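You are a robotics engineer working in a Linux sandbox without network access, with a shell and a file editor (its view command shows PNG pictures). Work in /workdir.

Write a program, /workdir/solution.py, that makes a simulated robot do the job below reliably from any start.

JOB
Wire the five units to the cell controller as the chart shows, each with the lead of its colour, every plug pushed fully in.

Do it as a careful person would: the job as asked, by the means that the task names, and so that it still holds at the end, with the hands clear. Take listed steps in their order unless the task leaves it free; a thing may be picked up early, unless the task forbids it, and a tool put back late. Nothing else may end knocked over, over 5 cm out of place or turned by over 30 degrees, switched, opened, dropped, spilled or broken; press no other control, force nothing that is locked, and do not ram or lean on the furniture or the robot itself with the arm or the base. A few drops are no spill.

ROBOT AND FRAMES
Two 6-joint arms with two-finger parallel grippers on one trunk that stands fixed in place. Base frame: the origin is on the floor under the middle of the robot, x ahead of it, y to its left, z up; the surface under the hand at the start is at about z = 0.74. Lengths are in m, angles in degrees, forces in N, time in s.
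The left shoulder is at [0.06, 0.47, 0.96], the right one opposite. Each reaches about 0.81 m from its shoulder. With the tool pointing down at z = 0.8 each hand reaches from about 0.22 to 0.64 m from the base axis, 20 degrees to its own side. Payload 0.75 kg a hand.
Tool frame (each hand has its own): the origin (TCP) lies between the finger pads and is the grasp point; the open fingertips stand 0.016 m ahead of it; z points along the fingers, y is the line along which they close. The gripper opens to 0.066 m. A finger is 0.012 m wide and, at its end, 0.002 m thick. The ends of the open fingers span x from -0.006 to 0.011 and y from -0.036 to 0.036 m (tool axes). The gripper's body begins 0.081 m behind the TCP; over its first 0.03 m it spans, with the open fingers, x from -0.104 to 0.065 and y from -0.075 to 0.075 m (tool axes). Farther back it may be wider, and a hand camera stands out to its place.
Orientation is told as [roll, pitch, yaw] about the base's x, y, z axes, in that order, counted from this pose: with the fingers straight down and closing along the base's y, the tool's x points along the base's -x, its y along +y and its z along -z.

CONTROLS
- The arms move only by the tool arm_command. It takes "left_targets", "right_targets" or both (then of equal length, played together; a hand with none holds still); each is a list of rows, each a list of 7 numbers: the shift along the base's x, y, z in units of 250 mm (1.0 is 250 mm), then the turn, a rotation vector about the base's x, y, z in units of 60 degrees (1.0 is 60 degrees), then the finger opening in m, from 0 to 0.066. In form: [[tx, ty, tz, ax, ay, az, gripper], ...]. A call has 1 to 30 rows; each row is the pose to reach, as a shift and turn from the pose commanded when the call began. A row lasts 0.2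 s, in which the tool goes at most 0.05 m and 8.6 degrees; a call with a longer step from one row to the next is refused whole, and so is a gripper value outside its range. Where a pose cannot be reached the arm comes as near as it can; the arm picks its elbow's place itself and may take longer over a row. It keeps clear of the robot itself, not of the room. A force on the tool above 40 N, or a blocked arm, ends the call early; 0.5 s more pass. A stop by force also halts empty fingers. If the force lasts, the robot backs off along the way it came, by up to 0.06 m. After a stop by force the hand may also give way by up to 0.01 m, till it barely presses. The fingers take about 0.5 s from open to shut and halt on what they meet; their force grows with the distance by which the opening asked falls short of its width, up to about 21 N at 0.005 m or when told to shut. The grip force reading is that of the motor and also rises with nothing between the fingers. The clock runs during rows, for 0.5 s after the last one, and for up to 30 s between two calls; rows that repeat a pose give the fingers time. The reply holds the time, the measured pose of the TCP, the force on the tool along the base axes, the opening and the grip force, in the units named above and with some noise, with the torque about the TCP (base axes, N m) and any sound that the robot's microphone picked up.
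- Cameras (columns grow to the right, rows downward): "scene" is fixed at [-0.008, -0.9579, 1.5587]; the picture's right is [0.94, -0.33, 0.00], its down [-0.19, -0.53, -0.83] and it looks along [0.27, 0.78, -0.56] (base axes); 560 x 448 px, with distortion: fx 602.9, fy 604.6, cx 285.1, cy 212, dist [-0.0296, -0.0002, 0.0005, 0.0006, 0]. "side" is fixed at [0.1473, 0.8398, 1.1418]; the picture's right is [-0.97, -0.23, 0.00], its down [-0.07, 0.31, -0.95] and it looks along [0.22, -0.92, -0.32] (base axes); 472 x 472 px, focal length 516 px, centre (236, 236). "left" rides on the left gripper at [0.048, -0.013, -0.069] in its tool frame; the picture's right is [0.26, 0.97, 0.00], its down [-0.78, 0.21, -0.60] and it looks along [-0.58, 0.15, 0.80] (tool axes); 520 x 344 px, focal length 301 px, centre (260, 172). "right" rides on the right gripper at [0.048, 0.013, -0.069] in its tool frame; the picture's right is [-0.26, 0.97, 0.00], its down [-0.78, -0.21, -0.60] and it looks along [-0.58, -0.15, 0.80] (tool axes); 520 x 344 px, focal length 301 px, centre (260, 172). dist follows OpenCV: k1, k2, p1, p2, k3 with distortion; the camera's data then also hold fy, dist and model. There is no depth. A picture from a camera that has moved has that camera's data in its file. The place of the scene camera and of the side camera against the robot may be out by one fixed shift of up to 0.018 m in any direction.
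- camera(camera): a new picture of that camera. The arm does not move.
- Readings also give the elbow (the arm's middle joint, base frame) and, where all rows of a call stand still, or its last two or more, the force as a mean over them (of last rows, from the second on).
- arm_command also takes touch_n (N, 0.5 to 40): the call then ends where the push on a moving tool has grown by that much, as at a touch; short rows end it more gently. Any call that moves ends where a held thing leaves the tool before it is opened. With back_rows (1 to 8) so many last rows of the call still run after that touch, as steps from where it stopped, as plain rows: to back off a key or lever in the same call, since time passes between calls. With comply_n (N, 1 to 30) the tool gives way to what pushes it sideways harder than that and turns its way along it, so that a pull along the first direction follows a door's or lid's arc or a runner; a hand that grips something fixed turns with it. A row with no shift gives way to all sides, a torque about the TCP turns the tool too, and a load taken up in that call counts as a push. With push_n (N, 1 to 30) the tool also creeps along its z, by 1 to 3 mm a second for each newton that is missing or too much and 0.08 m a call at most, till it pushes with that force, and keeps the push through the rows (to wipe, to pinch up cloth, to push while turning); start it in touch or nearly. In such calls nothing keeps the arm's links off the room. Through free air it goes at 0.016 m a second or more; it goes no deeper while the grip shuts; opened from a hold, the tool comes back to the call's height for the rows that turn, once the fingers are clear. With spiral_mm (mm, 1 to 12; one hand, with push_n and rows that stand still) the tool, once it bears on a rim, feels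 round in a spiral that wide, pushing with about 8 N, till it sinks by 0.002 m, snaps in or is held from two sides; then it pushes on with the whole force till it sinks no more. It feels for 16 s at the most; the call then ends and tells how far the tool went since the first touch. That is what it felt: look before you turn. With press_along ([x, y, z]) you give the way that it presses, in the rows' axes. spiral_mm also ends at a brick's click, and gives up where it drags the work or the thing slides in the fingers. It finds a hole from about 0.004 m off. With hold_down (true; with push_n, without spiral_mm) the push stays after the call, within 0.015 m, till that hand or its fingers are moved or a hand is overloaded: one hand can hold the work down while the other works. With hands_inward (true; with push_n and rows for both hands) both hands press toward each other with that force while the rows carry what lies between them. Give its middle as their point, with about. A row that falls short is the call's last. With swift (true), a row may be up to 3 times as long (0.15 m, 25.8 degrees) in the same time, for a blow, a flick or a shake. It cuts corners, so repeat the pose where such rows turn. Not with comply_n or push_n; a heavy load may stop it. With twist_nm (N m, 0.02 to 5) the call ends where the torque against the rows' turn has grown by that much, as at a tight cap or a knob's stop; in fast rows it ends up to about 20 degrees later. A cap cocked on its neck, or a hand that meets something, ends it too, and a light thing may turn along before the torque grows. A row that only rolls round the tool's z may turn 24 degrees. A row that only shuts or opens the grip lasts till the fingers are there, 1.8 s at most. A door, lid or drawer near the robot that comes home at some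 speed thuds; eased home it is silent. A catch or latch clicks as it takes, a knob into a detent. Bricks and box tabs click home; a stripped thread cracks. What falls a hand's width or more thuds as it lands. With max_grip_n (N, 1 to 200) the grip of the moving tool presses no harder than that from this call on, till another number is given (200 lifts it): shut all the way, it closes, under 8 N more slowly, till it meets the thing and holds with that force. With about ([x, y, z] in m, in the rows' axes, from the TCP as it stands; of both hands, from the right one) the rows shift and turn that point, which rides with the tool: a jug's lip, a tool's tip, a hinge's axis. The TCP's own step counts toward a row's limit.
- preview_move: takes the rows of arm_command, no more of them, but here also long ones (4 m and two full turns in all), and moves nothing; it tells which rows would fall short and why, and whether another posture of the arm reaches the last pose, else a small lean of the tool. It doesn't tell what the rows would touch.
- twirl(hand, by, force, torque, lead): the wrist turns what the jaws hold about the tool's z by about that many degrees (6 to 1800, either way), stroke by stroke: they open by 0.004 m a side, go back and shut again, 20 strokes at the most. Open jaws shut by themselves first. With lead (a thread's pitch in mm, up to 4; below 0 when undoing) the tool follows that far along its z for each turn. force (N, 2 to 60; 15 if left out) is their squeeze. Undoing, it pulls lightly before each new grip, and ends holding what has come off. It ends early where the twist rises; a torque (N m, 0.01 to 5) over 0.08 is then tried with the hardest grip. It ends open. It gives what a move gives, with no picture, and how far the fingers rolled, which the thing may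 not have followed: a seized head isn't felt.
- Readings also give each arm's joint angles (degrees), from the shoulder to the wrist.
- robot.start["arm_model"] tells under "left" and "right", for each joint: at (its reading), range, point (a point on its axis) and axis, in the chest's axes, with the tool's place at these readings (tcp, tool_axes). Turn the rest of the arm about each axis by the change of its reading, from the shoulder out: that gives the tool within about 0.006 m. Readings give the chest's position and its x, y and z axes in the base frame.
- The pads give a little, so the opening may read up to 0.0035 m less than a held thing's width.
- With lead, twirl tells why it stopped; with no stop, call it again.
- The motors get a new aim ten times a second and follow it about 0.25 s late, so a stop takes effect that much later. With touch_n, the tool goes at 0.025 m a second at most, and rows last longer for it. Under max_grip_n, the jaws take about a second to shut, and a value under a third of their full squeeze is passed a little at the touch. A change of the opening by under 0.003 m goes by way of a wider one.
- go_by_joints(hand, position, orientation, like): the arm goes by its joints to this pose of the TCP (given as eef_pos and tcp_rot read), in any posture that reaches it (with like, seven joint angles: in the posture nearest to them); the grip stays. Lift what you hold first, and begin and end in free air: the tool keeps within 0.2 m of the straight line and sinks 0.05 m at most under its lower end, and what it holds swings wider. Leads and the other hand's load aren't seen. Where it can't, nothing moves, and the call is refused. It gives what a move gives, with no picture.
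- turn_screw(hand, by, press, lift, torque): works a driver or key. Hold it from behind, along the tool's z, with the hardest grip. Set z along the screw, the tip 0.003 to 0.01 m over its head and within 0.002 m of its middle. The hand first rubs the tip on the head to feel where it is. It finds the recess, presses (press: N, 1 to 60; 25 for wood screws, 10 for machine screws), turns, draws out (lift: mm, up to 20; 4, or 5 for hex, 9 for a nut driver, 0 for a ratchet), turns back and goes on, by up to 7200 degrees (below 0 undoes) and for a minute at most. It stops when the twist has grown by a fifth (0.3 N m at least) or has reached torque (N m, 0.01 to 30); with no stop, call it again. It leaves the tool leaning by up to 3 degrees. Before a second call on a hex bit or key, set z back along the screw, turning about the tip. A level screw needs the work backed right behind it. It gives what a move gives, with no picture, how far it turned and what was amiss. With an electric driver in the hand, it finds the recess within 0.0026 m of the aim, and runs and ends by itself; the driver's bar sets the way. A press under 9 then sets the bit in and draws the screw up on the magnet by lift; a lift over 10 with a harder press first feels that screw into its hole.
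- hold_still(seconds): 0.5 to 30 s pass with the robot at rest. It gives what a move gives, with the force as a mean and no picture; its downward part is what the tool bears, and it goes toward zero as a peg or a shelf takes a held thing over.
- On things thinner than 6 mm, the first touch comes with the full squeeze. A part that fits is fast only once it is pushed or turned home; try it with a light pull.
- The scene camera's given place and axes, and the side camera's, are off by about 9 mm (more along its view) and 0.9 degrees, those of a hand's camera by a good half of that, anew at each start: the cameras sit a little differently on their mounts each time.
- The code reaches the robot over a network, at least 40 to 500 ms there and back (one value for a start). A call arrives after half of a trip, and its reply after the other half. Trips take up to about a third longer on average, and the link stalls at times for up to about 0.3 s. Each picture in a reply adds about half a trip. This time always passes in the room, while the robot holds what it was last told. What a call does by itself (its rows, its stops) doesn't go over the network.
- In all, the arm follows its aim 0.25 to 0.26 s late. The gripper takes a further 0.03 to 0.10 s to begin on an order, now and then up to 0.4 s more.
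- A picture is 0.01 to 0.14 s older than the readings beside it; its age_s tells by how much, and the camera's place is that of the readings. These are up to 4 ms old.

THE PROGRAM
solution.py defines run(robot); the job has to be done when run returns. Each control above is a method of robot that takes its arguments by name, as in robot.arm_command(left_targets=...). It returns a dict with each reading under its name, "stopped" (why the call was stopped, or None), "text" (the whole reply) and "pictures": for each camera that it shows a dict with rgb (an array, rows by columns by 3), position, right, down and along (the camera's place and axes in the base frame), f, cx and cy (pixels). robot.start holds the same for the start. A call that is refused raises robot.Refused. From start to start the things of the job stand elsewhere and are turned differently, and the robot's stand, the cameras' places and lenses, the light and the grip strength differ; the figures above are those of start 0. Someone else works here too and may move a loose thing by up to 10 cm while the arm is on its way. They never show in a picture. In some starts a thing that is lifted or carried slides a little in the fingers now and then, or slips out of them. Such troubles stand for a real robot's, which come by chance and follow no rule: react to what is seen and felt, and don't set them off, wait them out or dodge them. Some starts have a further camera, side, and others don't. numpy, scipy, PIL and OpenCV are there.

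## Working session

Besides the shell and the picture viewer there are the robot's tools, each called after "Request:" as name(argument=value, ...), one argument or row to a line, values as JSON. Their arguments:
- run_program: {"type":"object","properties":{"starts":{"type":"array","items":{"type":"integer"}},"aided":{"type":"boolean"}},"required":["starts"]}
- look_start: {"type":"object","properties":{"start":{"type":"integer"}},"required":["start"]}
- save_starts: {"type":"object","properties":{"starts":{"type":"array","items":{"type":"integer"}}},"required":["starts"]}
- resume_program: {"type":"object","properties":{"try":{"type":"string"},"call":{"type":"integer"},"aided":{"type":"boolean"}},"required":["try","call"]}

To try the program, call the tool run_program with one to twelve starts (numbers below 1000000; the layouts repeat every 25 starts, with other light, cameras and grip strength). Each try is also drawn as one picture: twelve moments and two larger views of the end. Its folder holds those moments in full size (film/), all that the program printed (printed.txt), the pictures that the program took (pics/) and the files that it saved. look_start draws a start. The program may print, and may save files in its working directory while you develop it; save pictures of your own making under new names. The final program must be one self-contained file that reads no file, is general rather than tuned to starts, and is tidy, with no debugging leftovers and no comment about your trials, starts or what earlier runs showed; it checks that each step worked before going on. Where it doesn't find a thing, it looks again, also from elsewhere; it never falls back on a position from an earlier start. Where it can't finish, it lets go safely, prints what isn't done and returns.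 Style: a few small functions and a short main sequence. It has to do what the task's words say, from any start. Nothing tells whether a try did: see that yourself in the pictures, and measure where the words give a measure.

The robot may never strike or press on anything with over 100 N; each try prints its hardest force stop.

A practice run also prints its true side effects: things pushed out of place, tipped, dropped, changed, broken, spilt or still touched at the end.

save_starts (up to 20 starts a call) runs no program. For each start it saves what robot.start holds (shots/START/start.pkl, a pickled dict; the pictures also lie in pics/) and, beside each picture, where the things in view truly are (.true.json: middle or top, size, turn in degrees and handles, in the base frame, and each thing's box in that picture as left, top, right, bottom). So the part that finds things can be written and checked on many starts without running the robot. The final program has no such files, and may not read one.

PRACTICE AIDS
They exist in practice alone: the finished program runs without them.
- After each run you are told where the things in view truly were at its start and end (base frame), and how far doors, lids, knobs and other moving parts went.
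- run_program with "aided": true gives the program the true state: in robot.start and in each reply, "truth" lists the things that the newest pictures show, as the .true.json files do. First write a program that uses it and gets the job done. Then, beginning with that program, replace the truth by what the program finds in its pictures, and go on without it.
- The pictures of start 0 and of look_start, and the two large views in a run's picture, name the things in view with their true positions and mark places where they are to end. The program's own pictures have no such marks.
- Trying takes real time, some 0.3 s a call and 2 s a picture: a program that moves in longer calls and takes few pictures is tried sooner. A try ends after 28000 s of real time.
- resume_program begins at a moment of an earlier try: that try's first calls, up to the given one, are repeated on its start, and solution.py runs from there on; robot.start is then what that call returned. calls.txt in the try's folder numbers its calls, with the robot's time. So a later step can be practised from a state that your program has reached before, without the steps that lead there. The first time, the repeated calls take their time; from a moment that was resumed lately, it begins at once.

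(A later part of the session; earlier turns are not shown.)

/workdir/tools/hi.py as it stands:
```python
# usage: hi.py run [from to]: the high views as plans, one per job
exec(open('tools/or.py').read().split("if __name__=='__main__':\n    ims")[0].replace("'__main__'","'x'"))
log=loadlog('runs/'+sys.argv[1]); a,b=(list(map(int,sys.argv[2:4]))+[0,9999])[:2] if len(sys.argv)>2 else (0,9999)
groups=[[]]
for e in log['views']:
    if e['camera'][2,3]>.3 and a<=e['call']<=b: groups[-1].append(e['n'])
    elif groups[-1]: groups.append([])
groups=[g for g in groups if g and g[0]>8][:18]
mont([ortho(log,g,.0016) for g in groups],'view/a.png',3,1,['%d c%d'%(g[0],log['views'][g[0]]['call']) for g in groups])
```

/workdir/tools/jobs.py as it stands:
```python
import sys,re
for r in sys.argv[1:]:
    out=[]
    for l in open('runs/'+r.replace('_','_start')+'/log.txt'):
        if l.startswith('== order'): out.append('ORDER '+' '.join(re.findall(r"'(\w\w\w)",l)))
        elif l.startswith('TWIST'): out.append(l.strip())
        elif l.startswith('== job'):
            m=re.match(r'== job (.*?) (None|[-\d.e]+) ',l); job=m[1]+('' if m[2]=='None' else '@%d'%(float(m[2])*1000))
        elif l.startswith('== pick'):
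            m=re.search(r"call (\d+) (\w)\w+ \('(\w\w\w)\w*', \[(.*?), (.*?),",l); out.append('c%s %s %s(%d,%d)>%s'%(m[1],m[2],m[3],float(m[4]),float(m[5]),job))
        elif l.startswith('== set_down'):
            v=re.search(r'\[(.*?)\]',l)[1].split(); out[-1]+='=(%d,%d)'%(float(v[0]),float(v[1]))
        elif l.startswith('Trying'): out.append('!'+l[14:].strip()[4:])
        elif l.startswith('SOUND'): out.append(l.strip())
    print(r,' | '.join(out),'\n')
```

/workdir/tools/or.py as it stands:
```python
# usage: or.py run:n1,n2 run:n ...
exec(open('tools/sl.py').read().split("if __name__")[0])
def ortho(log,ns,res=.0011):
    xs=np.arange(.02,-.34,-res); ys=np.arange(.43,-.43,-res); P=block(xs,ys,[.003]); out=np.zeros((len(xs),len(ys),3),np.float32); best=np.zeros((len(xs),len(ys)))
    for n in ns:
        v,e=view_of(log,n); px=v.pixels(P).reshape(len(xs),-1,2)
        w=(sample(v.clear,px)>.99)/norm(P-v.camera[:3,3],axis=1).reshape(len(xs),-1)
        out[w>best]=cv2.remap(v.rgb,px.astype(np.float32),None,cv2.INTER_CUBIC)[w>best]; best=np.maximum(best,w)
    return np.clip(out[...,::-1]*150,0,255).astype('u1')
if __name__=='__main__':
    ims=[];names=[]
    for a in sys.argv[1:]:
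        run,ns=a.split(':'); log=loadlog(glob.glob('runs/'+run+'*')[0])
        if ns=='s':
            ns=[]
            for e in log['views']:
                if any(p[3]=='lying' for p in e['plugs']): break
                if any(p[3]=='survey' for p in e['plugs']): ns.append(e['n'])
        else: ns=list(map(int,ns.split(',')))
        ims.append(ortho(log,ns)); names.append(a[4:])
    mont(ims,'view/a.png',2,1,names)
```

Request:
run_program(
  starts=[218,209,208,204,215,224,210,217,219,220,221,222],
)

```text
start 218: the program ran to its end; ended at 1258 s after 735 calls; force stops 0; side effects: none; picture: runs/024_start218/film.png
truly, at the start (base frame, m): blue lead middle [0.331, 0.255, 0.743]; blue plug middle [0.439, 0.339, 0.747], turned -70.0 degrees; blue plug middle [0.465, 0.272, 0.747], turned -64.0 degrees; red lead middle [0.33, 0.203, 0.743]; red plug middle [0.465, 0.182, 0.747], turned -114.0 degrees; red plug middle [0.436, 0.118, 0.747], turned -114.0 degrees; black lead middle [0.335, -0.034, 0.743]; black plug middle [0.436, 0.057, 0.747], turned -63.0 degrees; black plug middle [0.468, -0.006, 0.747], turned -61.0 degrees; yellow lead middle [0.272, -0.106, 0.743]; yellow plug middle [0.39, -0.037, 0.747], turned -75.0 degrees; yellow plug middle [0.409, -0.105, 0.747], turned -75.0 degrees; green lead middle [0.311, -0.368, 0.743]; green plug middle [0.422, -0.288, 0.747], turned -69.0 degrees; green plug middle [0.447, -0.354, 0.747], turned -69.0 degrees
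truly, at the end (base frame, m): blue lead middle [0.365, -0.031, 0.757]; blue plug middle [0.48, 0.105, 0.781], turned -91.0 degrees; blue plug middle [0.481, -0.17, 0.781], turned -90.0 degrees; red lead middle [0.392, 0.27, 0.762]; red plug middle [0.48, 0.35, 0.782], turned 90.0 degrees; red plug middle [0.48, 0.155, 0.781], turned 89.0 degrees; black lead middle [0.383, -0.142, 0.756]; black plug middle [0.481, 0.005, 0.782], turned -89.0 degrees; black plug middle [0.481, -0.32, 0.782], turned -90.0 degrees; yellow lead middle [0.378, 0.102, 0.756]; yellow plug middle [0.48, 0.245, 0.781], turned -89.0 degrees; yellow plug middle [0.48, 0.055, 0.781], turned -88.0 degrees; green lead middle [0.353, -0.164, 0.755]; green plug middle [0.48, -0.095, 0.781], turned -89.0 degrees; green plug middle [0.481, -0.245, 0.782], turned -89.0 degrees
[34] TWIST -2.0 15 ['blue', 'red']
[276] Trying again: another lead lay across the green plug
[519] Trying again: the red lead is out of reach
[523] Trying again: the red lead is out of reach
[527] Trying again: the red lead is out of reach
[531] Trying again: the red lead is out of reach
[535] Trying again: the red lead is out of reach
[549] Trying again: the red plug was out of reach
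[553] Trying again: the red lead is out of reach
[566] Trying again: the red plug was out of reach
[580] Trying again: the red plug was out of reach
[594] Trying again: the red plug had to be moved by its lead
[605] SOUND pop
[608] Trying again: the red plug was out of reach
[617] CHECKED 0 ['SUPPLY', '24 V'] {'OUT 1': 10.0, 'HORN': 10.0, 'IN 2': 9.0, 'OUT 3': 9.4, 'LAMP': 10.0, 'IN 1': 9.3, 'DOOR': 10.0, 'SUPPLY': 10.0, 'STOP': 8.7}
[734] CHECKED 0 [] {'OUT 1': 9.9, 'HORN': 10.0, 'IN 2': 9.6, 'OUT 3': 9.1, 'LAMP': 10.0, 'IN 1': 9.6, 'DOOR': 10.0, 'SUPPLY': 9.5, 'STOP': 8.8, '24 V': 10.0}
sim s 1258 calls 735 real s 2297 cpu 228

start 209: the program ran to its end; ended at 868 s after 545 calls; force stops 0; side effects: none; picture: runs/024_start209/film.png
truly, at the start (base frame, m): blue lead middle [0.293, 0.323, 0.743]; blue plug middle [0.396, 0.413, 0.747], turned -65.0 degrees; blue plug middle [0.426, 0.349, 0.747], turned -66.0 degrees; red lead middle [0.288, 0.249, 0.743]; red plug middle [0.423, 0.231, 0.747], turned -111.0 degrees; red plug middle [0.397, 0.166, 0.747], turned -112.0 degrees; black lead middle [0.276, 0.002, 0.744]; black plug middle [0.381, 0.09, 0.747], turned -66.0 degrees; black plug middle [0.409, 0.025, 0.748], turned -64.0 degrees; yellow lead middle [0.278, -0.025, 0.743]; yellow plug middle [0.42, -0.021, 0.747], turned -104.0 degrees; yellow plug middle [0.39, -0.087, 0.747], turned -97.0 degrees; green lead middle [0.284, -0.167, 0.743]; green plug middle [0.42, -0.176, 0.747], turned -109.0 degrees; green plug middle [0.397, -0.242, 0.747], turned -109.0 degrees
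truly, at the end (base frame, m): blue lead middle [0.388, 0.058, 0.761]; blue plug middle [0.48, 0.155, 0.781], turned -90.0 degrees; blue plug middle [0.48, -0.12, 0.781], turned -90.0 degrees; red lead middle [0.383, 0.305, 0.754]; red plug middle [0.48, 0.205, 0.781], turned -91.0 degrees; red plug middle [0.48, 0.4, 0.781], turned -90.0 degrees; black lead middle [0.376, -0.107, 0.758]; black plug middle [0.48, 0.055, 0.781], turned -89.0 degrees; black plug middle [0.481, -0.27, 0.782], turned -90.0 degrees; yellow lead middle [0.373, 0.161, 0.759]; yellow plug middle [0.48, 0.294, 0.782], turned -86.0 degrees; yellow plug middle [0.48, 0.105, 0.782], turned -90.0 degrees; green lead middle [0.353, -0.111, 0.754]; green plug middle [0.48, -0.045, 0.781], turned -89.0 degrees; green plug middle [0.481, -0.195, 0.781], turned -90.0 degrees
[34] TWIST -2.0 15 ['blue', 'red']
[363] Trying again: the red plug could not be gripped
[544] CHECKED 0 [] {'OUT 1': 9.6, 'IN 2': 9.9, 'STOP': 9.3, 'OUT 3': 9.2, 'LAMP': 9.9, 'HORN': 10.0, '24 V': 9.2, 'IN 1': 9.9, 'DOOR': 9.2, 'SUPPLY': 9.2}
sim s 868 calls 545 real s 1819 cpu 167

start 208: the program ran to its end; ended at 885 s after 531 calls; force stops 3, the hardest at 40 N; side effects: none; picture: runs/024_start208/film.png
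truly, at the start (base frame, m): blue lead middle [0.312, 0.369, 0.743]; blue plug middle [0.447, 0.351, 0.747], turned -113.0 degrees; blue plug middle [0.42, 0.286, 0.747], turned -113.0 degrees; red lead middle [0.298, 0.202, 0.743]; red plug middle [0.431, 0.232, 0.747], turned -92.0 degrees; red plug middle [0.429, 0.162, 0.747], turned -92.0 degrees; black lead middle [0.374, 0.095, 0.743]; black plug middle [0.517, 0.108, 0.747], turned -120.0 degrees; black plug middle [0.482, 0.047, 0.747], turned -120.0 degrees; yellow lead middle [0.377, -0.085, 0.743]; yellow plug middle [0.489, -0.009, 0.747], turned -70.0 degrees; yellow plug middle [0.513, -0.074, 0.747], turned -71.0 degrees; green lead middle [0.361, -0.205, 0.743]; green plug middle [0.496, -0.184, 0.747], turned -96.0 degrees; green plug middle [0.488, -0.254, 0.747], turned -96.0 degrees
truly, at the end (base frame, m): blue lead middle [0.415, -0.025, 0.758]; blue plug middle [0.53, 0.105, 0.782], turned -90.0 degrees; blue plug middle [0.53, -0.17, 0.781], turned -90.0 degrees; red lead middle [0.405, 0.248, 0.756]; red plug middle [0.53, 0.35, 0.782], turned -90.0 degrees; red plug middle [0.53, 0.155, 0.781], turned -90.0 degrees; black lead middle [0.427, -0.154, 0.756]; black plug middle [0.531, 0.005, 0.782], turned -90.0 degrees; black plug middle [0.53, -0.319, 0.781], turned -91.0 degrees; yellow lead middle [0.466, 0.08, 0.772]; yellow plug middle [0.53, 0.245, 0.782], turned -88.0 degrees; yellow plug middle [0.53, 0.055, 0.782], turned -90.0 degrees; green lead middle [0.422, -0.134, 0.755]; green plug middle [0.53, -0.094, 0.781], turned -91.0 degrees; green plug middle [0.53, -0.245, 0.781], turned -90.0 degrees
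[316] Trying again: the yellow plug could not be gripped
[356] STOP stopped in row 3 (right hand): the force on the tool passed its limit at 40 N (the readings are from after the stop); the commanded pose is now the measured one
[357] STOP stopped in row 2 (right hand): the force on the tool passed its limit at 40 N (the readings are from after the stop); the commanded pose is now the measured one
[369] STOP stopped in row 3 (right hand): the force on the tool passed its limit at 40 N (the readings are from after the stop); the commanded pose is now the measured one
[530] CHECKED 0 [] {'LAMP': 9.8, 'OUT 3': 9.0, 'OUT 1': 9.7, 'HORN': 10.0, '24 V': 9.9, 'IN 2': 10.0, 'IN 1': 9.8, 'DOOR': 9.8, 'SUPPLY': 10.0, 'STOP': 9.0}
sim s 885 calls 531 real s 1787 cpu 169

start 204: the program ran to its end; ended at 1487 s after 740 calls; force stops 0; side effects: none; picture: runs/024_start204/film.png
truly, at the start (base frame, m): blue lead middle [0.345, 0.177, 0.743]; blue plug middle [0.443, 0.272, 0.747], turned -63.0 degrees; blue plug middle [0.477, 0.211, 0.748], turned -62.0 degrees; red lead middle [0.354, 0.148, 0.743]; red plug middle [0.49, 0.152, 0.747], turned -102.0 degrees; red plug middle [0.474, 0.083, 0.747], turned -102.0 degrees; black lead middle [0.32, -0.049, 0.743]; black plug middle [0.455, -0.03, 0.747], turned -97.0 degrees; black plug middle [0.447, -0.1, 0.747], turned -97.0 degrees; yellow lead middle [0.332, -0.197, 0.743]; yellow plug middle [0.455, -0.14, 0.747], turned -80.0 degrees; yellow plug middle [0.467, -0.209, 0.748], turned -79.0 degrees; green lead middle [0.369, -0.264, 0.743]; green plug middle [0.505, -0.284, 0.747], turned -114.0 degrees; green plug middle [0.476, -0.348, 0.747], turned -113.0 degrees
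truly, at the end (base frame, m): blue lead middle [0.428, -0.046, 0.779]; blue plug middle [0.465, 0.037, 0.754], turned -149.0 degrees; blue plug middle [0.53, -0.219, 0.782], turned -93.0 degrees; red lead middle [0.439, 0.144, 0.776]; red plug middle [0.531, 0.3, 0.781], turned 90.0 degrees; red plug middle [0.53, 0.105, 0.781], turned -90.0 degrees; black lead middle [0.425, -0.208, 0.76]; black plug middle [0.531, -0.045, 0.782], turned -89.0 degrees; black plug middle [0.53, -0.37, 0.781], turned -90.0 degrees; yellow lead middle [0.426, 0.091, 0.763]; yellow plug middle [0.53, 0.195, 0.781], turned 40.0 degrees; yellow plug middle [0.53, 0.005, 0.781], turned 85.0 degrees; green lead middle [0.404, -0.211, 0.755]; green plug middle [0.53, -0.145, 0.781], turned -90.0 degrees; green plug middle [0.53, -0.295, 0.781], turned -89.0 degrees
[32] TWIST -2.0 14 ['blue', 'red']
[38] TWIST -2.0 17 ['yellow', 'green']
[261] Trying again: the yellow plug could not be gripped
[549] Trying again: another lead lay across the red plug
[564] SOUND pop, pop
[567] Trying again: another lead lay across the red plug
[576] CHECKED 0 ['SUPPLY', 'STOP', 'IN 1'] {'OUT 1': 9.9, '24 V': 9.9, 'IN 2': 10.0, 'STOP': 10.0, 'OUT 3': 9.4, 'LAMP': 10.0, 'HORN': 10.0, 'IN 1': 10.0, 'DOOR': 10.0}
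[613] Trying again: the blue plug hangs nose down
[616] Trying again: the blue lead is out of reach
[618] Trying again: the blue lead is out of reach
[629] Trying again: the blue plug had to be moved by its lead
[632] Trying again: the blue lead is out of reach
[634] Trying again: the blue lead is out of reach
[638] Trying again: the red plug hangs nose down
[649] Trying again: the red plug had to be moved by its lead
[682] Trying again: the blue lead is out of reach
[684] Trying again: the blue lead is out of reach
[686] Trying again: the blue lead is out of reach
[688] Trying again: the blue lead is out of reach
[690] Trying again: the blue lead is out of reach
[692] Trying again: the blue lead is out of reach
[694] Trying again: the blue lead is out of reach
[696] Trying again: the blue lead is out of reach
[698] Trying again: the blue lead is out of reach
[700] Trying again: the blue lead is out of reach
[702] Trying again: the blue lead is out of reach
[704] Trying again: the blue lead is out of reach
[706] Trying again: the blue lead is out of reach
[708] Trying again: the blue lead is out of reach
[710] Trying again: the blue lead is out of reach
[712] Trying again: the blue lead is out of reach
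[714] Trying again: the blue lead is out of reach
[716] Trying again: the blue lead is out of reach
[718] Trying again: the blue lead is out of reach
[720] Trying again: the blue lead is out of reach
[722] Trying again: the blue lead is out of reach
[724] Trying again: the blue lead is out of reach
[726] Trying again: the blue lead is out of reach
[728] Trying again: the blue lead is out of reach
[730] Trying again: the blue lead is out of reach
[732] Trying again: the blue lead is out of reach
[734] Trying again: the blue lead is out of reach
[736] Trying again: the blue lead is out of reach
[738] Trying again: the blue lead is out of reach
[740] Trying again: the blue lead is out of reach
[740] Not done: no plug is fully in at IN 1
sim s 1486 calls 740 real s 2671 cpu 267

start 215: the program ran to its end; ended at 959 s after 573 calls; force stops 0; side effects: none; picture: runs/024_start215/film.png
truly, at the start (base frame, m): blue lead middle [0.335, 0.169, 0.743]; blue plug middle [0.467, 0.2, 0.747], turned -92.0 degrees; blue plug middle [0.465, 0.13, 0.747], turned -92.0 degrees; red lead middle [0.305, 0.055, 0.743]; red plug middle [0.437, 0.093, 0.747], turned -88.0 degrees; red plug middle [0.438, 0.023, 0.747], turned -91.0 degrees; black lead middle [0.306, -0.02, 0.743]; black plug middle [0.442, -0.015, 0.747], turned -103.0 degrees; black plug middle [0.426, -0.083, 0.747], turned -104.0 degrees; yellow lead middle [0.322, -0.236, 0.743]; yellow plug middle [0.456, -0.208, 0.747], turned -94.0 degrees; yellow plug middle [0.45, -0.277, 0.747], turned -99.0 degrees; green lead middle [0.298, -0.293, 0.744]; green plug middle [0.427, -0.332, 0.747], turned -121.0 degrees; green plug middle [0.393, -0.393, 0.747], turned -121.0 degrees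; wiring chart middle [0.709, -0.045, 0.873], turned -78.0 degrees
truly, at the end (base frame, m): blue lead middle [0.365, -0.181, 0.757]; blue plug middle [0.48, -0.045, 0.781], turned -90.0 degrees; blue plug middle [0.48, -0.32, 0.781], turned -90.0 degrees; red lead middle [0.36, 0.076, 0.757]; red plug middle [0.48, 0.2, 0.781], turned -90.0 degrees; red plug middle [0.48, 0.005, 0.781], turned -90.0 degrees; black lead middle [0.376, -0.308, 0.76]; black plug middle [0.481, -0.145, 0.782], turned -89.0 degrees; black plug middle [0.48, -0.47, 0.781], turned -89.0 degrees; yellow lead middle [0.358, 0.019, 0.755]; yellow plug middle [0.48, 0.095, 0.781], turned -90.0 degrees; yellow plug middle [0.48, -0.095, 0.781], turned -90.0 degrees; green lead middle [0.353, -0.329, 0.754]; green plug middle [0.48, -0.245, 0.781], turned -89.0 degrees; green plug middle [0.48, -0.395, 0.781], turned -90.0 degrees
[38] TWIST -2.0 17 ['red', 'black']
[455] Trying again: the blue plug was out of reach
[572] CHECKED 0 [] {'24 V': 9.8, 'OUT 1': 10.0, 'IN 2': 9.9, 'STOP': 9.3, 'LAMP': 10.0, 'OUT 3': 9.5, 'HORN': 10.0, 'IN 1': 9.9, 'DOOR': 10.0, 'SUPPLY': 9.7}
sim s 958 calls 573 real s 1773 cpu 189

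start 224: the program ran to its end; ended at 2529 s after 1575 calls; force stops 0; side effects: none; picture: runs/024_start224/film.png
truly, at the start (base frame, m): blue lead middle [0.268, 0.22, 0.743]; blue plug middle [0.346, 0.33, 0.748], turned -44.0 degrees; blue plug middle [0.392, 0.277, 0.747], turned -52.0 degrees; red lead middle [0.309, 0.235, 0.743]; red plug middle [0.443, 0.211, 0.747], turned -116.0 degrees; red plug middle [0.413, 0.147, 0.747], turned -113.0 degrees; black lead middle [0.369, -0.017, 0.743]; black plug middle [0.492, 0.039, 0.747], turned -85.0 degrees; black plug middle [0.504, -0.03, 0.747], turned -81.0 degrees; yellow lead middle [0.316, -0.042, 0.744]; yellow plug middle [0.447, -0.08, 0.747], turned -120.0 degrees; yellow plug middle [0.411, -0.14, 0.747], turned -119.0 degrees; green lead middle [0.385, -0.17, 0.743]; green plug middle [0.517, -0.201, 0.747], turned -119.0 degrees; green plug middle [0.485, -0.264, 0.747], turned -119.0 degrees; wiring chart middle [0.797, 0.085, 0.873], turned -91.0 degrees
truly, at the end (base frame, m): blue lead middle [0.424, -0.004, 0.758]; blue plug middle [0.53, 0.105, 0.782], turned -90.0 degrees; blue plug middle [0.531, -0.17, 0.781], turned -90.0 degrees; red lead middle [0.42, 0.019, 0.763]; red plug middle [0.53, 0.155, 0.781], turned 90.0 degrees; red plug middle [0.379, 0.075, 0.748], turned 159.0 degrees; black lead middle [0.427, -0.148, 0.759]; black plug middle [0.53, 0.005, 0.782], turned -91.0 degrees; black plug middle [0.531, -0.32, 0.782], turned -90.0 degrees; yellow lead middle [0.43, 0.095, 0.76]; yellow plug middle [0.53, 0.245, 0.782], turned -88.0 degrees; yellow plug middle [0.531, 0.055, 0.782], turned -90.0 degrees; green lead middle [0.407, -0.152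, 0.754]; green plug middle [0.53, -0.095, 0.781], turned -89.0 degrees; green plug middle [0.53, -0.244, 0.782], turned -92.0 degrees
[40] TWIST -2.0 18 ['blue', 'red']
[63] Trying again: the blue plug could not be gripped
[81] Trying again: the blue plug could not be gripped
[276] SOUND pop
[286] CHECKED 0 ['SUPPLY', 'STOP', '24 V', 'IN 1', 'IN 2', 'OUT 3', 'DOOR', 'HORN'] {'LAMP': 10.0, 'OUT 1': 10.0, 'HORN': 10.0}
[307] Trying again: the black plug could not be gripped
[383] Trying again: the yellow plug could not be gripped
[412] Trying again: another lead was caught with the yellow plug
[506] Trying again: the blue plug could not be gripped
[564] Trying again: the blue plug could not be gripped
[579] Trying again: the blue lead is out of reach
[595] Trying again: the blue plug could not be gripped
[610] Trying again: the blue plug lies the other way round
[629] Trying again: another lead lay across the red plug
[643] SOUND pop
[646] Trying again: another lead lay across the red plug
[653] CHECKED 0 ['SUPPLY', 'STOP', '24 V', 'IN 1', 'IN 2', 'DOOR'] {'LAMP': 10.0, 'OUT 1': 9.6, 'HORN': 10.0, 'OUT 3': 9.4, 'IN 1': 10.0}
[715] Trying again: the red plug could not be gripped
[732] Trying again: the red plug had to be moved by its lead
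[748] Trying again: the red plug could not be gripped
[773] Trying again: the red plug could not be gripped
[799] Trying again: the red plug could not be gripped
[856] Trying again: another lead was caught with the yellow plug
[871] Trying again: the yellow plug had to be moved by its lead
[954] Trying again: the yellow plug did not go into IN 2
[1028] Trying again: the blue plug is not where it was
[1091] Trying again: no loose plug was found
[1119] Trying again: no loose plug was found
[1127] Trying again: the red plug is not where it was
[1155] Trying again: no loose plug was found
[1183] Trying again: no loose plug was found
[1211] Trying again: no loose plug was found
[1239] Trying again: no loose plug was found
[1267] Trying again: no loose plug was found
[1295] Trying again: no loose plug was found
[1323] Trying again: no loose plug was found
[1351] Trying again: no loose plug was found
[1379] Trying again: no loose plug was found
[1407] Trying again: no loose plug was found
[1435] Trying again: no loose plug was found
[1463] Trying again: no loose plug was found
[1491] Trying again: no loose plug was found
[1519] Trying again: no loose plug was found
[1547] Trying again: no loose plug was found
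[1575] Trying again: no loose plug was found
[1575] Not done: no plug is fully in at SUPPLY
sim s 2529 calls 1575 real s 4902 cpu 563

start 210: the program ran to its end; ended at 1049 s after 676 calls; force stops 0; side effects: none; picture: runs/024_start210/film.png
truly, at the start (base frame, m): blue lead middle [0.278, 0.19, 0.744]; blue plug middle [0.355, 0.307, 0.747], turned -51.0 degrees; blue plug middle [0.401, 0.242, 0.748], turned -42.0 degrees; red lead middle [0.357, 0.128, 0.743]; red plug middle [0.489, 0.166, 0.747], turned -89.0 degrees; red plug middle [0.489, 0.096, 0.747], turned -89.0 degrees; black lead middle [0.364, -0.001, 0.743]; black plug middle [0.5, 0.008, 0.747], turned -101.0 degrees; black plug middle [0.486, -0.061, 0.747], turned -101.0 degrees; yellow lead middle [0.378, -0.167, 0.746]; yellow plug middle [0.512, -0.182, 0.747], turned -113.0 degrees; yellow plug middle [0.485, -0.246, 0.747], turned -113.0 degrees; green lead middle [0.286, -0.257, 0.743]; green plug middle [0.42, -0.232, 0.747], turned -94.0 degrees; green plug middle [0.415, -0.301, 0.747], turned -94.0 degrees
truly, at the end (base frame, m): blue lead middle [0.415, -0.081, 0.756]; blue plug middle [0.53, 0.055, 0.781], turned -90.0 degrees; blue plug middle [0.53, -0.22, 0.781], turned -89.0 degrees; red lead middle [0.407, 0.19, 0.756]; red plug middle [0.531, 0.3, 0.783], turned -90.0 degrees; red plug middle [0.53, 0.105, 0.781], turned -90.0 degrees; black lead middle [0.427, -0.202, 0.755]; black plug middle [0.53, -0.045, 0.782], turned -91.0 degrees; black plug middle [0.53, -0.37, 0.781], turned -90.0 degrees; yellow lead middle [0.443, 0.045, 0.764]; yellow plug middle [0.53, 0.195, 0.781], turned -90.0 degrees; yellow plug middle [0.53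, 0.004, 0.782], turned -88.0 degrees; green lead middle [0.431, -0.153, 0.759]; green plug middle [0.53, -0.144, 0.782], turned -92.0 degrees; green plug middle [0.53, -0.294, 0.782], turned -93.0 degrees
[303] SOUND pop, pop
[303] Trying again: another lead lay across the black plug
[313] CHECKED 0 ['SUPPLY', 'IN 1', 'OUT 3', 'DOOR', 'LAMP', 'HORN'] {'24 V': 9.5, 'OUT 1': 9.9, 'OUT 3': 10.0, 'IN 2': 7.8, 'STOP': 9.0, 'LAMP': 10.0}
[416] Trying again: another lead was caught with the black plug
[439] Trying again: another lead was caught with the black plug
[454] Trying again: the black plug had to be moved by its lead
[526] Trying again: the red plug could not be gripped
[543] Trying again: another lead lay across the red plug
[675] CHECKED 0 [] {'24 V': 10.0, 'OUT 1': 10.0, 'OUT 3': 9.8, 'IN 2': 9.7, 'STOP': 9.0, 'LAMP': 10.0, 'HORN': 9.8, 'SUPPLY': 10.0, 'IN 1': 10.0, 'DOOR': 9.8}
sim s 1049 calls 676 real s 2077 cpu 196

start 217: the program ran to its end; ended at 987 s after 592 calls; force stops 0; side effects: none; picture: runs/024_start217/film.png
truly, at the start (base frame, m): blue lead middle [0.358, 0.41, 0.743]; blue plug middle [0.484, 0.459, 0.747], turned -82.0 degrees; blue plug middle [0.493, 0.389, 0.747], turned -85.0 degrees; red lead middle [0.353, 0.329, 0.743]; red plug middle [0.487, 0.297, 0.747], turned -118.0 degrees; red plug middle [0.452, 0.236, 0.747], turned -119.0 degrees; black lead middle [0.377, 0.048, 0.743]; black plug middle [0.498, 0.11, 0.747], turned -78.0 degrees; black plug middle [0.513, 0.041, 0.747], turned -78.0 degrees; yellow lead middle [0.32, 0.014, 0.743]; yellow plug middle [0.455, -0.006, 0.747], turned -107.0 degrees; yellow plug middle [0.428, -0.069, 0.747], turned -115.0 degrees; green lead middle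 [0.345, -0.112, 0.743]; green plug middle [0.472, -0.16, 0.747], turned -125.0 degrees; green plug middle [0.432, -0.217, 0.747], turned -126.0 degrees
truly, at the end (base frame, m): blue lead middle [0.416, 0.025, 0.759]; blue plug middle [0.53, 0.156, 0.782], turned -78.0 degrees; blue plug middle [0.53, -0.12, 0.781], turned -89.0 degrees; red lead middle [0.406, 0.313, 0.756]; red plug middle [0.53, 0.401, 0.782], turned -92.0 degrees; red plug middle [0.53, 0.206, 0.782], turned -91.0 degrees; black lead middle [0.453, -0.071, 0.766]; black plug middle [0.53, 0.055, 0.782], turned -89.0 degrees; black plug middle [0.531, -0.27, 0.782], turned -98.0 degrees; yellow lead middle [0.453, 0.128, 0.77]; yellow plug middle [0.53, 0.294, 0.782], turned 82.0 degrees; yellow plug middle [0.53, 0.104, 0.782], turned 92.0 degrees; green lead middle [0.404, -0.127, 0.753]; green plug middle [0.53, -0.045, 0.781], turned -89.0 degrees; green plug middle [0.531, -0.195, 0.781], turned -90.0 degrees
[32] TWIST 2.0 14 ['blue', 'red']
[261] Trying again: the yellow plug lies the other way round
[264] Trying again: the yellow plug lies the other way round
[366] Trying again: the black plug is not where it was
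[442] Trying again: the blue plug could not be gripped
[460] Trying again: the blue plug could not be gripped
[571] CHECKED 0 [] {'SUPPLY': 9.2, '24 V': 10.0, 'OUT 1': 8.7, 'IN 2': 9.9, 'STOP': 9.0, 'LAMP': 9.9, 'OUT 3': 9.1, 'HORN': 10.0, 'IN 1': 10.0, 'DOOR': 9.6}
[591] CHECKED 0 [] {'SUPPLY': 9.1, '24 V': 10.0, 'OUT 1': 8.9, 'IN 2': 9.8, 'STOP': 9.9, 'LAMP': 10.0, 'OUT 3': 9.0, 'HORN': 10.0, 'IN 1': 10.0, 'DOOR': 9.7}
sim s 987 calls 592 real s 1913 cpu 198

start 219: the program ran to its end; ended at 755 s after 495 calls; force stops 0; side effects: none; picture: runs/024_start219/film.png
truly, at the start (base frame, m): blue lead middle [0.335, 0.27, 0.743]; blue plug middle [0.469, 0.295, 0.747], turned -94.0 degrees; blue plug middle [0.464, 0.226, 0.747], turned -94.0 degrees; red lead middle [0.346, 0.136, 0.743]; red plug middle [0.478, 0.173, 0.747], turned -89.0 degrees; red plug middle [0.479, 0.103, 0.747], turned -89.0 degrees; black lead middle [0.376, -0.139, 0.743]; black plug middle [0.46, -0.032, 0.748], turned -54.0 degrees; black plug middle [0.503, -0.088, 0.747], turned -53.0 degrees; yellow lead middle [0.348, -0.102, 0.743]; yellow plug middle [0.474, -0.156, 0.747], turned -127.0 degrees; yellow plug middle [0.43, -0.21, 0.747], turned -131.0 degrees; green lead middle [0.273, -0.377, 0.743]; green plug middle [0.384, -0.298, 0.747], turned -69.0 degrees; green plug middle [0.408, -0.363, 0.747], turned -69.0 degrees
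truly, at the end (base frame, m): blue lead middle [0.415, -0.079, 0.757]; blue plug middle [0.53, 0.055, 0.781], turned -90.0 degrees; blue plug middle [0.531, -0.22, 0.781], turned -90.0 degrees; red lead middle [0.411, 0.175, 0.757]; red plug middle [0.53, 0.3, 0.781], turned -90.0 degrees; red plug middle [0.53, 0.105, 0.781], turned -90.0 degrees; black lead middle [0.426, -0.207, 0.758]; black plug middle [0.53, -0.045, 0.781], turned -90.0 degrees; black plug middle [0.531, -0.37, 0.782], turned -90.0 degrees; yellow lead middle [0.41, 0.124, 0.757]; yellow plug middle [0.53, 0.195, 0.782], turned -90.0 degrees; yellow plug middle [0.53, 0.005, 0.782], turned -88.0 degrees; green lead middle [0.403, -0.212, 0.753]; green plug middle [0.53, -0.145, 0.781], turned -90.0 degrees; green plug middle [0.53, -0.295, 0.781], turned -90.0 degrees
[36] TWIST 2.0 16 ['black', 'yellow']
[494] CHECKED 0 [] {'24 V': 9.8, 'OUT 1': 9.0, 'IN 2': 9.6, 'STOP': 9.6, 'OUT 3': 9.4, 'LAMP': 9.6, 'HORN': 10.0, 'IN 1': 9.6, 'DOOR': 10.0, 'SUPPLY': 10.0}
sim s 755 calls 495 real s 1563 cpu 158

start 220: the program ran to its end; ended at 677 s after 445 calls; force stops 1, the hardest at 40 N; side effects: none; picture: runs/024_start220/film.png
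truly, at the start (base frame, m): blue lead middle [0.362, 0.303, 0.743]; blue plug middle [0.499, 0.296, 0.747], turned -107.0 degrees; blue plug middle [0.476, 0.231, 0.747], turned -112.0 degrees; red lead middle [0.392, 0.189, 0.744]; red plug middle [0.522, 0.157, 0.747], turned -117.0 degrees; red plug middle [0.492, 0.094, 0.747], turned -116.0 degrees; black lead middle [0.325, 0.014, 0.743]; black plug middle [0.46, -0.009, 0.747], turned -115.0 degrees; black plug middle [0.43, -0.073, 0.747], turned -115.0 degrees; yellow lead middle [0.374, -0.133, 0.744]; yellow plug middle [0.51, -0.134, 0.747], turned -106.0 degrees; yellow plug middle [0.491, -0.201, 0.747], turned -105.0 degrees; green lead middle [0.364, -0.215, 0.743]; green plug middle [0.493, -0.257, 0.747], turned -123.0 degrees; green plug middle [0.455, -0.316, 0.747], turned -123.0 degrees
truly, at the end (base frame, m): blue lead middle [0.414, -0.079, 0.758]; blue plug middle [0.53, 0.055, 0.781], turned -90.0 degrees; blue plug middle [0.53, -0.22, 0.781], turned -90.0 degrees; red lead middle [0.41, 0.176, 0.757]; red plug middle [0.53, 0.3, 0.781], turned -90.0 degrees; red plug middle [0.531, 0.105, 0.781], turned -90.0 degrees; black lead middle [0.426, -0.206, 0.759]; black plug middle [0.53, -0.044, 0.782], turned -93.0 degrees; black plug middle [0.531, -0.37, 0.782], turned -90.0 degrees; yellow lead middle [0.408, 0.121, 0.756]; yellow plug middle [0.53, 0.195, 0.781], turned -90.0 degrees; yellow plug middle [0.53, 0.006, 0.782], turned -92.0 degrees; green lead middle [0.403, -0.228, 0.754]; green plug middle [0.53, -0.145, 0.781], turned -90.0 degrees; green plug middle [0.53, -0.295, 0.781], turned -89.0 degrees
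[150] STOP stopped in row 3 (right hand): the force on the tool passed its limit at 40 N (the readings are from after the stop); the commanded pose is now the measured one
[444] CHECKED 0 [] {'24 V': 10.0, 'OUT 1': 8.8, 'IN 2': 10.0, 'STOP': 9.2, 'LAMP': 9.9, 'OUT 3': 9.5, 'HORN': 10.0, 'IN 1': 9.5, 'DOOR': 10.0, 'SUPPLY': 9.9}
sim s 677 calls 445 real s 1390 cpu 138

start 221: the program ran to its end; ended at 717 s after 481 calls; force stops 1, the hardest at 40 N; side effects: none; picture: runs/024_start221/film.png
truly, at the start (base frame, m): blue lead middle [0.344, 0.194, 0.743]; blue plug middle [0.443, 0.288, 0.747], turned -61.0 degrees; blue plug middle [0.476, 0.226, 0.747], turned -61.0 degrees; red lead middle [0.27, 0.022, 0.743]; red plug middle [0.396, 0.059, 0.747], turned -89.0 degrees; red plug middle [0.407, -0.008, 0.747], turned -93.0 degrees; black lead middle [0.366, -0.001, 0.743]; black plug middle [0.502, 0.013, 0.747], turned -99.0 degrees; black plug middle [0.49, -0.056, 0.747], turned -98.0 degrees; yellow lead middle [0.339, -0.199, 0.743]; yellow plug middle [0.459, -0.133, 0.747], turned -76.0 degrees; yellow plug middle [0.476, -0.201, 0.747], turned -76.0 degrees; green lead middle [0.264, -0.234, 0.743]; green plug middle [0.387, -0.291, 0.748], turned -128.0 degrees; green plug middle [0.344, -0.346, 0.747], turned -128.0 degrees; wiring chart middle [0.752, 0.026, 0.873], turned -96.0 degrees
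truly, at the end (base frame, m): blue lead middle [0.414, -0.08, 0.757]; blue plug middle [0.53, 0.055, 0.781], turned -90.0 degrees; blue plug middle [0.53, -0.22, 0.781], turned -90.0 degrees; red lead middle [0.405, 0.195, 0.758]; red plug middle [0.531, 0.3, 0.782], turned -90.0 degrees; red plug middle [0.531, 0.105, 0.782], turned -90.0 degrees; black lead middle [0.426, -0.207, 0.759]; black plug middle [0.531, -0.045, 0.782], turned -89.0 degrees; black plug middle [0.531, -0.37, 0.781], turned -90.0 degrees; yellow lead middle [0.406, 0.115, 0.754]; yellow plug middle [0.53, 0.195, 0.781], turned -90.0 degrees; yellow plug middle [0.53, 0.005, 0.781], turned -90.0 degrees; green lead middle [0.403, -0.232, 0.754]; green plug middle [0.53, -0.145, 0.781], turned -89.0 degrees; green plug middle [0.531, -0.295, 0.782], turned -89.0 degrees
[140] STOP stopped in row 3 (left hand): the force on the tool passed its limit at 40 N (the readings are from after the stop); the commanded pose is now the measured one
[480] CHECKED 0 [] {'24 V': 10.0, 'OUT 1': 10.0, 'IN 2': 10.0, 'STOP': 9.4, 'LAMP': 10.0, 'OUT 3': 9.3, 'HORN': 10.0, 'IN 1': 9.8, 'DOOR': 10.0, 'SUPPLY': 10.0}
sim s 717 calls 481 real s 1502 cpu 148

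start 222: the program ran to its end; ended at 1836 s after 1188 calls; force stops 16, the hardest at 40 N; side effects: none; picture: runs/024_start222/film.png
truly, at the start (base frame, m): blue lead middle [0.278, 0.138, 0.743]; blue plug middle [0.369, 0.239, 0.747], turned -57.0 degrees; blue plug middle [0.407, 0.18, 0.747], turned -57.0 degrees; red lead middle [0.362, 0.101, 0.743]; red plug middle [0.498, 0.093, 0.747], turned -108.0 degrees; red plug middle [0.476, 0.027, 0.747], turned -108.0 degrees; black lead middle [0.369, -0.056, 0.743]; black plug middle [0.5, -0.017, 0.747], turned -88.0 degrees; black plug middle [0.502, -0.087, 0.747], turned -88.0 degrees; yellow lead middle [0.29, -0.164, 0.743]; yellow plug middle [0.426, -0.166, 0.747], turned -106.0 degrees; yellow plug middle [0.407, -0.233, 0.747], turned -106.0 degrees; green lead middle [0.386, -0.447, 0.743]; green plug middle [0.47, -0.34, 0.747], turned -53.0 degrees; green plug middle [0.512, -0.396, 0.747], turned -53.0 degrees
truly, at the end (base frame, m): blue lead middle [0.414, -0.129, 0.76]; blue plug middle [0.53, 0.005, 0.782], turned -90.0 degrees; blue plug middle [0.528, -0.27, 0.783], turned -90.0 degrees; red lead middle [0.406, 0.153, 0.756]; red plug middle [0.531, 0.25, 0.782], turned -90.0 degrees; red plug middle [0.531, 0.055, 0.782], turned -90.0 degrees; black lead middle [0.52, -0.207, 0.782]; black plug middle [0.531, -0.095, 0.782], turned -90.0 degrees; black plug middle [0.53, -0.418, 0.782], turned -97.0 degrees; yellow lead middle [0.407, 0.03, 0.758]; yellow plug middle [0.531, 0.145, 0.782], turned -90.0 degrees; yellow plug middle [0.53, -0.046, 0.782], turned -86.0 degrees; green lead middle [0.402, -0.283, 0.758]; green plug middle [0.528,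 -0.195, 0.783], turned -89.0 degrees; green plug middle [0.531, -0.345, 0.782], turned -90.0 degrees
ce on the tool passed its limit at 40 N (the readings are from after the stop); the commanded pose is now the measured one
[545] STOP stopped in row 3 (right hand): the force on the tool passed its limit at 40 N (the readings are from after the stop); the commanded pose is now the measured one
[588] STOP stopped in row 3 (right hand): the force on the tool passed its limit at 40 N (the readings are from after the stop); the commanded pose is now the measured one
[631] STOP stopped in row 3 (right hand): the force on the tool passed its limit at 40 N (the readings are from after the stop); the commanded pose is now the measured one
[645] STOP stopped in row 2 (right hand): the force on the tool passed its limit at 40 N (the readings are from after the stop); the commanded pose is now the measured one
[659] STOP stopped in row 2 (right hand): the force on the tool passed its limit at 40 N (the readings are from after the stop); the commanded pose is now the measured one
[673] STOP stopped in row 2 (right hand): the force on the tool passed its limit at 40 N (the readings are from after the stop); the commanded pose is now the measured one
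[781] STOP stopped in row 3 (left hand): the force on the tool passed its limit at 40 N (the readings are from after the stop); the commanded pose is now the measured one
[823] STOP stopped in row 3 (left hand): the force on the tool passed its limit at 40 N (the readings are from after the stop); the commanded pose is now the measured one
[908] STOP stopped in row 3 (left hand): the force on the tool passed its limit at 40 N (the readings are from after the stop); the commanded pose is now the measured one
[909] STOP stopped in row 2 (left hand): the force on the tool passed its limit at 40 N (the readings are from after the stop); the commanded pose is now the measured one
[948] STOP stopped in row 4 (right hand): the force on the tool passed its limit at 40 N (the readings are from after the stop); the commanded pose is now the measured one
[1069] STOP stopped in row 4 (left hand): the force on the tool passed its limit at 40 N (the readings are from after the stop); the commanded pose is now the measured one
[1170] STOP stopped in row 3 (left hand): the force on the tool passed its limit at 40 N (the readings are from after the stop); the commanded pose is now the measured one
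[1187] Not done: no plug is fully in at LAMP, OUT 1, HORN, IN 2, OUT 3, 24 V, IN 1, DOOR, SUPPLY, STOP
sim s 1836 calls 1188 real s 3722 cpu 249
```

```bash
cd /workdir && python tools/jobs.py 024_204 024_210 024_218 | cut -c1-2200; for s in 204 210 218 224; do echo "--- $s"; grep -n -B9 'SOUND pop' runs/024_start$s/log.txt | grep -v survey | cut -c1-170; done
```

```text
024_204 TWIST -2.0 14 ['blue', 'red'] | TWIST -2.0 17 ['yellow', 'green'] | c42 r yel(-78,-189)>IN@2000=(-73,-288) | c66 r gre(-40,-264)>OUT@3000=(-152,-300) | c91 l blu(-67,230)>DOOR@136=(-121,152) | c114 l red(-55,171)>SUPPLY@122=(-70,137) | ORDER yel gre bla blu red | c137 r bla(-89,-10)>OUT@1000 | c169 l red(-72,137)>SUPPLY@137=(-210,137) | c192 l red(-72,101)>24 V | c225 r yel(-90,-120)>STOP@84=(-210,57) | c247 r yel(-80,-298)>IN@2000 | !yellow plug could not be gripped | c266 r yel(-79,-297)>IN@2000 | c303 l yel(-202,51)>STOP | c335 r gre(-150,-304)>OUT@3000 | c372 r gre(-70,-330)>LAMP | c402 r bla(-97,-80)>HORN | c435 l blu(-96,156)>DOOR@15=(-190,1) | c457 l blu(-114,293)>IN@1000 | c489 r blu(-187,5)>DOOR | c536 l red(-96,135)>SUPPLY | !her lead lay across the red plug | c552 l red(-95,134)>SUPPLY | SOUND pop, pop | !her lead lay across the red plug | c579 l yel(-82,131)>STOP | c611 r blu(-84,51)>IN@1000 | !blue plug hangs nose down | !blue lead is out of reach | !blue lead is out of reach | !blue plug had to be moved by its lead | !blue lead is out of reach | !blue lead is out of reach | c636 l red(-152,113)>SUPPLY | !red plug hangs nose down | !red plug had to be moved by its lead | c649 l red(-154,113)>SUPPLY | !blue lead is out of reach | !blue lead is out of reach | !blue lead is out of reach | !blue lead is out of reach | !blue lead is out of reach | !blue lead is out of reach | !blue lead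 is out of reach | !blue lead is out of reach | !blue lead is out of reach | !blue lead is out of reach | !blue lead is out of reach | !blue lead is out of reach | !blue lead is out of reach | !blue lead is out of reach | !blue lead is out of reach | !blue lead is out of reach | !blue lead is out of reach | !blue lead is out of reach | !blue lead is out of reach | !blue lead is out of reach | !blue lead is out of reach | !blue lead is out of reach | !blue lead is out of reach | !blue lead is out of reach | !blue lead is out of reach | !blue lead is out of reach | !blue lead is out of reach | !blue lead is out of reach | !blue lead is out of reach | !blue lead is out of reach 

024_210 ORDER yel gre bla blu red | c46 l red(-55,115)>24 V | c79 r bla(-58,-41)>HORN@-40=(-90,-68) | c101 l bla(-44,28)>OUT@1000 | c136 r yel(-32,-161)>STOP@84=(-210,71) | c158 r gre(-125,-211)>OUT@3000 | c195 r yel(-57,-223)>IN@2000 | c225 l yel(-205,69)>STOP | c257 r gre(-128,-278)>LAMP | c288 r bla(-87,-69)>HORN | SOUND pop, pop | !her lead lay across the black plug | c330 r gre(-49,-88)>OUT@3000 | c361 r gre(-46,-204)>LAMP | c391 r bla(-163,-78)>HORN | !her lead was caught with the black plug | c418 r bla(-163,-92)>HORN | !her lead was caught with the black plug | !black plug had to be moved by its lead | c456 r bla(-208,-64)>HORN | c490 l blu(-144,262)>DOOR@15=(-190,15) | c512 l red(-56,184)>SUPPLY | !red plug could not be gripped | c528 l red(-56,184)>SUPPLY | !her lead lay across the red plug | c547 l red(-174,190)>SUPPLY | c578 l blu(-185,328)>IN@1000 | c610 r blu(-190,15)>DOOR 

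024_218 TWIST -2.0 15 ['blue', 'red'] | c42 l blu(-30,241)>DOOR@116=(-89,149) | c65 l red(-30,152)>SUPPLY@111=(-71,124) | ORDER bla gre blu red yel | c89 r bla(-26,-35)>HORN@-164=(-90,-234) | c113 l yel(-103,-51)>STOP@84=(-170,85) | c134 r bla(-75,12)>OUT@1000 | c182 r gre(-49,-385)>LAMP@-384=(-110,-412) | c203 r bla(-90,-235)>HORN | c233 r yel(-86,-134)>IN@2000 | c262 r gre(-73,-319)>OUT@3000 | !her lead lay across the green plug | c282 r gre(-166,-345)>OUT@3000 | c315 r gre(-105,-412)>LAMP | c348 l blu(-73,160)>DOOR@15=(-170,1) | c372 l red(-72,58)>24 V@58=(-150,44) | c394 l blu(-49,305)>IN@1000 | c424 r blu(-165,3)>DOOR | c456 l red(-119,108)>SUPPLY | c486 l yel(-167,85)>STOP | !red lead is out of reach | !red lead is out of reach | !red lead is out of reach | !red lead is out of reach | !red lead is out of reach | !red plug was out of reach | !red lead is out of reach | !red plug was out of reach | !red plug was out of reach | !red plug had to be moved by its lead | SOUND pop | !red plug was out of reach | c633 l red(-131,350)>SUPPLY=(-90,321) | c654 l red(-90,320)>SUPPLY | c685 l red(-68,173)>24 V 

--- 204
900- look 153 l call 556 seen 0 corr [ 0.3  0.2 -0.  -0.1  0.1  0.1] w 66.0
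902-     move l   [-5.3  5.1 -8.   2.4 -0.1 -0.3] q [ 68.  -0.  67. 127.] F [-9.3  9.6  3.8]
903- look 154 l call 558 seen 0 corr [0. 0. 0. 0. 0. 0.] w 20.2
904-     move l   [ 1.5 -3.9  4.  -0.4 -1.   0. ] q [ 67.   1.  62. 126.] F [-5.9  6.1  3.8]
905-     move l   [ 0.9 -0.9  0.7 -0.3  0.1  0.1] q [ 67.   2.  62. 126.] F [-0.3 -0.3  2.8]
906-     move l   [ 1.6 -0.9  2.4 -0.3 -0.5  0.1] q [ 68.   1.  60. 126.] F [-3.   5.1  5.8]
907-     move l  0 [-0.1 -0.   0.3  0.1 -0.  -0.1] q [ 68.   1.  60. 126.] F [-7.6  9.5  1.3]
908-     grip 0.0 10 w 5.7
909:SOUND pop, pop
--- 210
473- look 87 r call 294 seen 1 corr [-0.4  0.1 -0.2 -0.   0.   0. ] w 20.1
474-     move r   [-0.3  1.6  2.   0.  -0.2 -0.1] q [70. -5. 61. 55.] F [-7.7 -7.4  5. ]
475-     move r   [-1.4 -1.1 -1.4 -0.   0.1 -0.1] q [71. -4. 60. 54.] F [3.2 4.7 3.6]
476-     move r   [ 1.5 -0.1  2.4  0.2 -0.4  0.2] q [71. -5. 59. 54.] F [-6.5 -7.   3.9]
477-     move r  0 [ 0.9  0.2  0.7  0.  -0.1  0.1] q [70. -5. 59. 54.] F [ 2.1  2.7 -0.2]
478-     grip 0.0 10 w 2.2
479-     move r   [ 45.3 -12.1  11.9   1.1  -3.2  -3.5] q [92. -7. 47. 64.] F [30.2 -1.9  6.2]
480-     move r  0 [-0.2  0.   0.3 -0.1  0.1  0.2] q [92. -7. 47. 64.] F [ 22.1 -10.7   0.5]
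481-     grip 0.02  w 7.0
482:SOUND pop, pop
--- 218
1118-     move l   [ 0.4 -1.  -1.8  0.2 -0.   0.1] q [95.  4. 88. 17.] F [-0.6  1.5 -1.3]
1119- look 168 l call 598 seen 1 corr [ 0.   0.1  0.1 -0.  -0.  -0. ] w 65.5
1121-     move l   [-5.2  0.4 -2.4  0.2  1.4 -0.7] q [116.   0.  47. -50.] F [ 3.2 -2.1  5.2]
1122- look 169 l call 600 seen 0 corr [0. 0. 0. 0. 0. 0.] w 20.3
1123-     move l   [ 0.5  0.3  0.5 -0.3  0.2 -0.3] q [117.   0.  40. -50.] F [ 1.7 -0.4  4.7]
1124-     move l   [ 2.5 -1.3  4.5 -0.1 -0.6 -0.4] q [117.  -1.  38. -49.] F [ 1.9  1.2 16.9]
1125-     move l  0 [ 0.3  0.   0.2 -0.1 -0.1 -0. ] q [117.  -1.  37. -49.] F [-1.5  1.4  6.4]
1126-     grip 0.0 10 w 15.1
1127:SOUND pop
--- 224
463-   held yellow [-126.3 -110.1   41.    -0.7    2.2   -9.6] tip [-102.6 -114.1   40.1] 0.82 d [-0.4 -0.2  0.8 -0.5  1.9 -1. ]
464-     move r   [-1.5  1.1  0.1  0.3  0.1  0.2] q [ 75. -26.  55.  81.] F [ -9.1 -14.7   1.8]
465- look 79 r call 273 seen 1 corr [ 0.1 -0.1  0.   0.   0.2 -0. ] w 14.0
466-   held yellow [-127.4  -83.7   61.4   -0.3    3.3   -9.5] tip [-103.8  -87.7   60. ] 0.80 d [-0.3  0.1  0.3  0.1  0.7 -0.2]
467-     move r   [ 1.6  0.6  1.2  0.1 -0.2 -0.1] q [ 88. -28.  49.  81.] F [ 9.  14.3 -4.9]
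468- look 80 r call 275 seen 0 corr [0. 0. 0. 0. 0. 0.] w 14.0
469-   held yellow [-125.  -133.1   67.7   -0.5    4.1   -9.7] tip [-101.4 -137.2   66. ] 0.78 d [ 0.1 -0.   0.1 -0.4  1.  -0.1]
470-== draw_out t=462 call 275 right yellow 5
471-== set_down t=462 call 275 right yellow [-210.    43.     7.5    0.     0.    25. ]
472:SOUND pop
--
1194-     move l   [-0.5  1.  -1.1  0.2  0.  -0.2] q [97.  1. 52. 32.] F [-2.7  2.6  3.1]
1195- look 179 l call 637 seen 0 corr [0. 0. 0. 0. 0. 0.] w 19.6
1196-     move l   [ 0.4 -1.3  2.1 -0.1 -0.1 -0.3] q [98.  1. 48. 32.] F [ 3.6 -4.3  5.1]
1197-     move l   [-0.5 -0.5 -0.3 -0.3 -0.2 -0.1] q [98.  1. 47. 32.] F [ 3.2 -3.8  3.6]
1198-     move l   [-0.9  0.4  2.8 -0.1  0.   0.2] q [98.  1. 45. 32.] F [-4.8  5.1 10.4]
1199-     move l  0 [-0.   0.1 -0.  -0.1  0.1  0.1] q [98.  1. 45. 32.] F [ 0.6 -2.1 -1.1]
1200-     grip 0.0 10 w 2.6
1201:SOUND pop
```

```bash
cd /workdir && python tools/hi.py 024_start204 130 600 && cp view/a.png view/b.png && python tools/hi.py 024_start210 70 460
```

```text
(no output)
```

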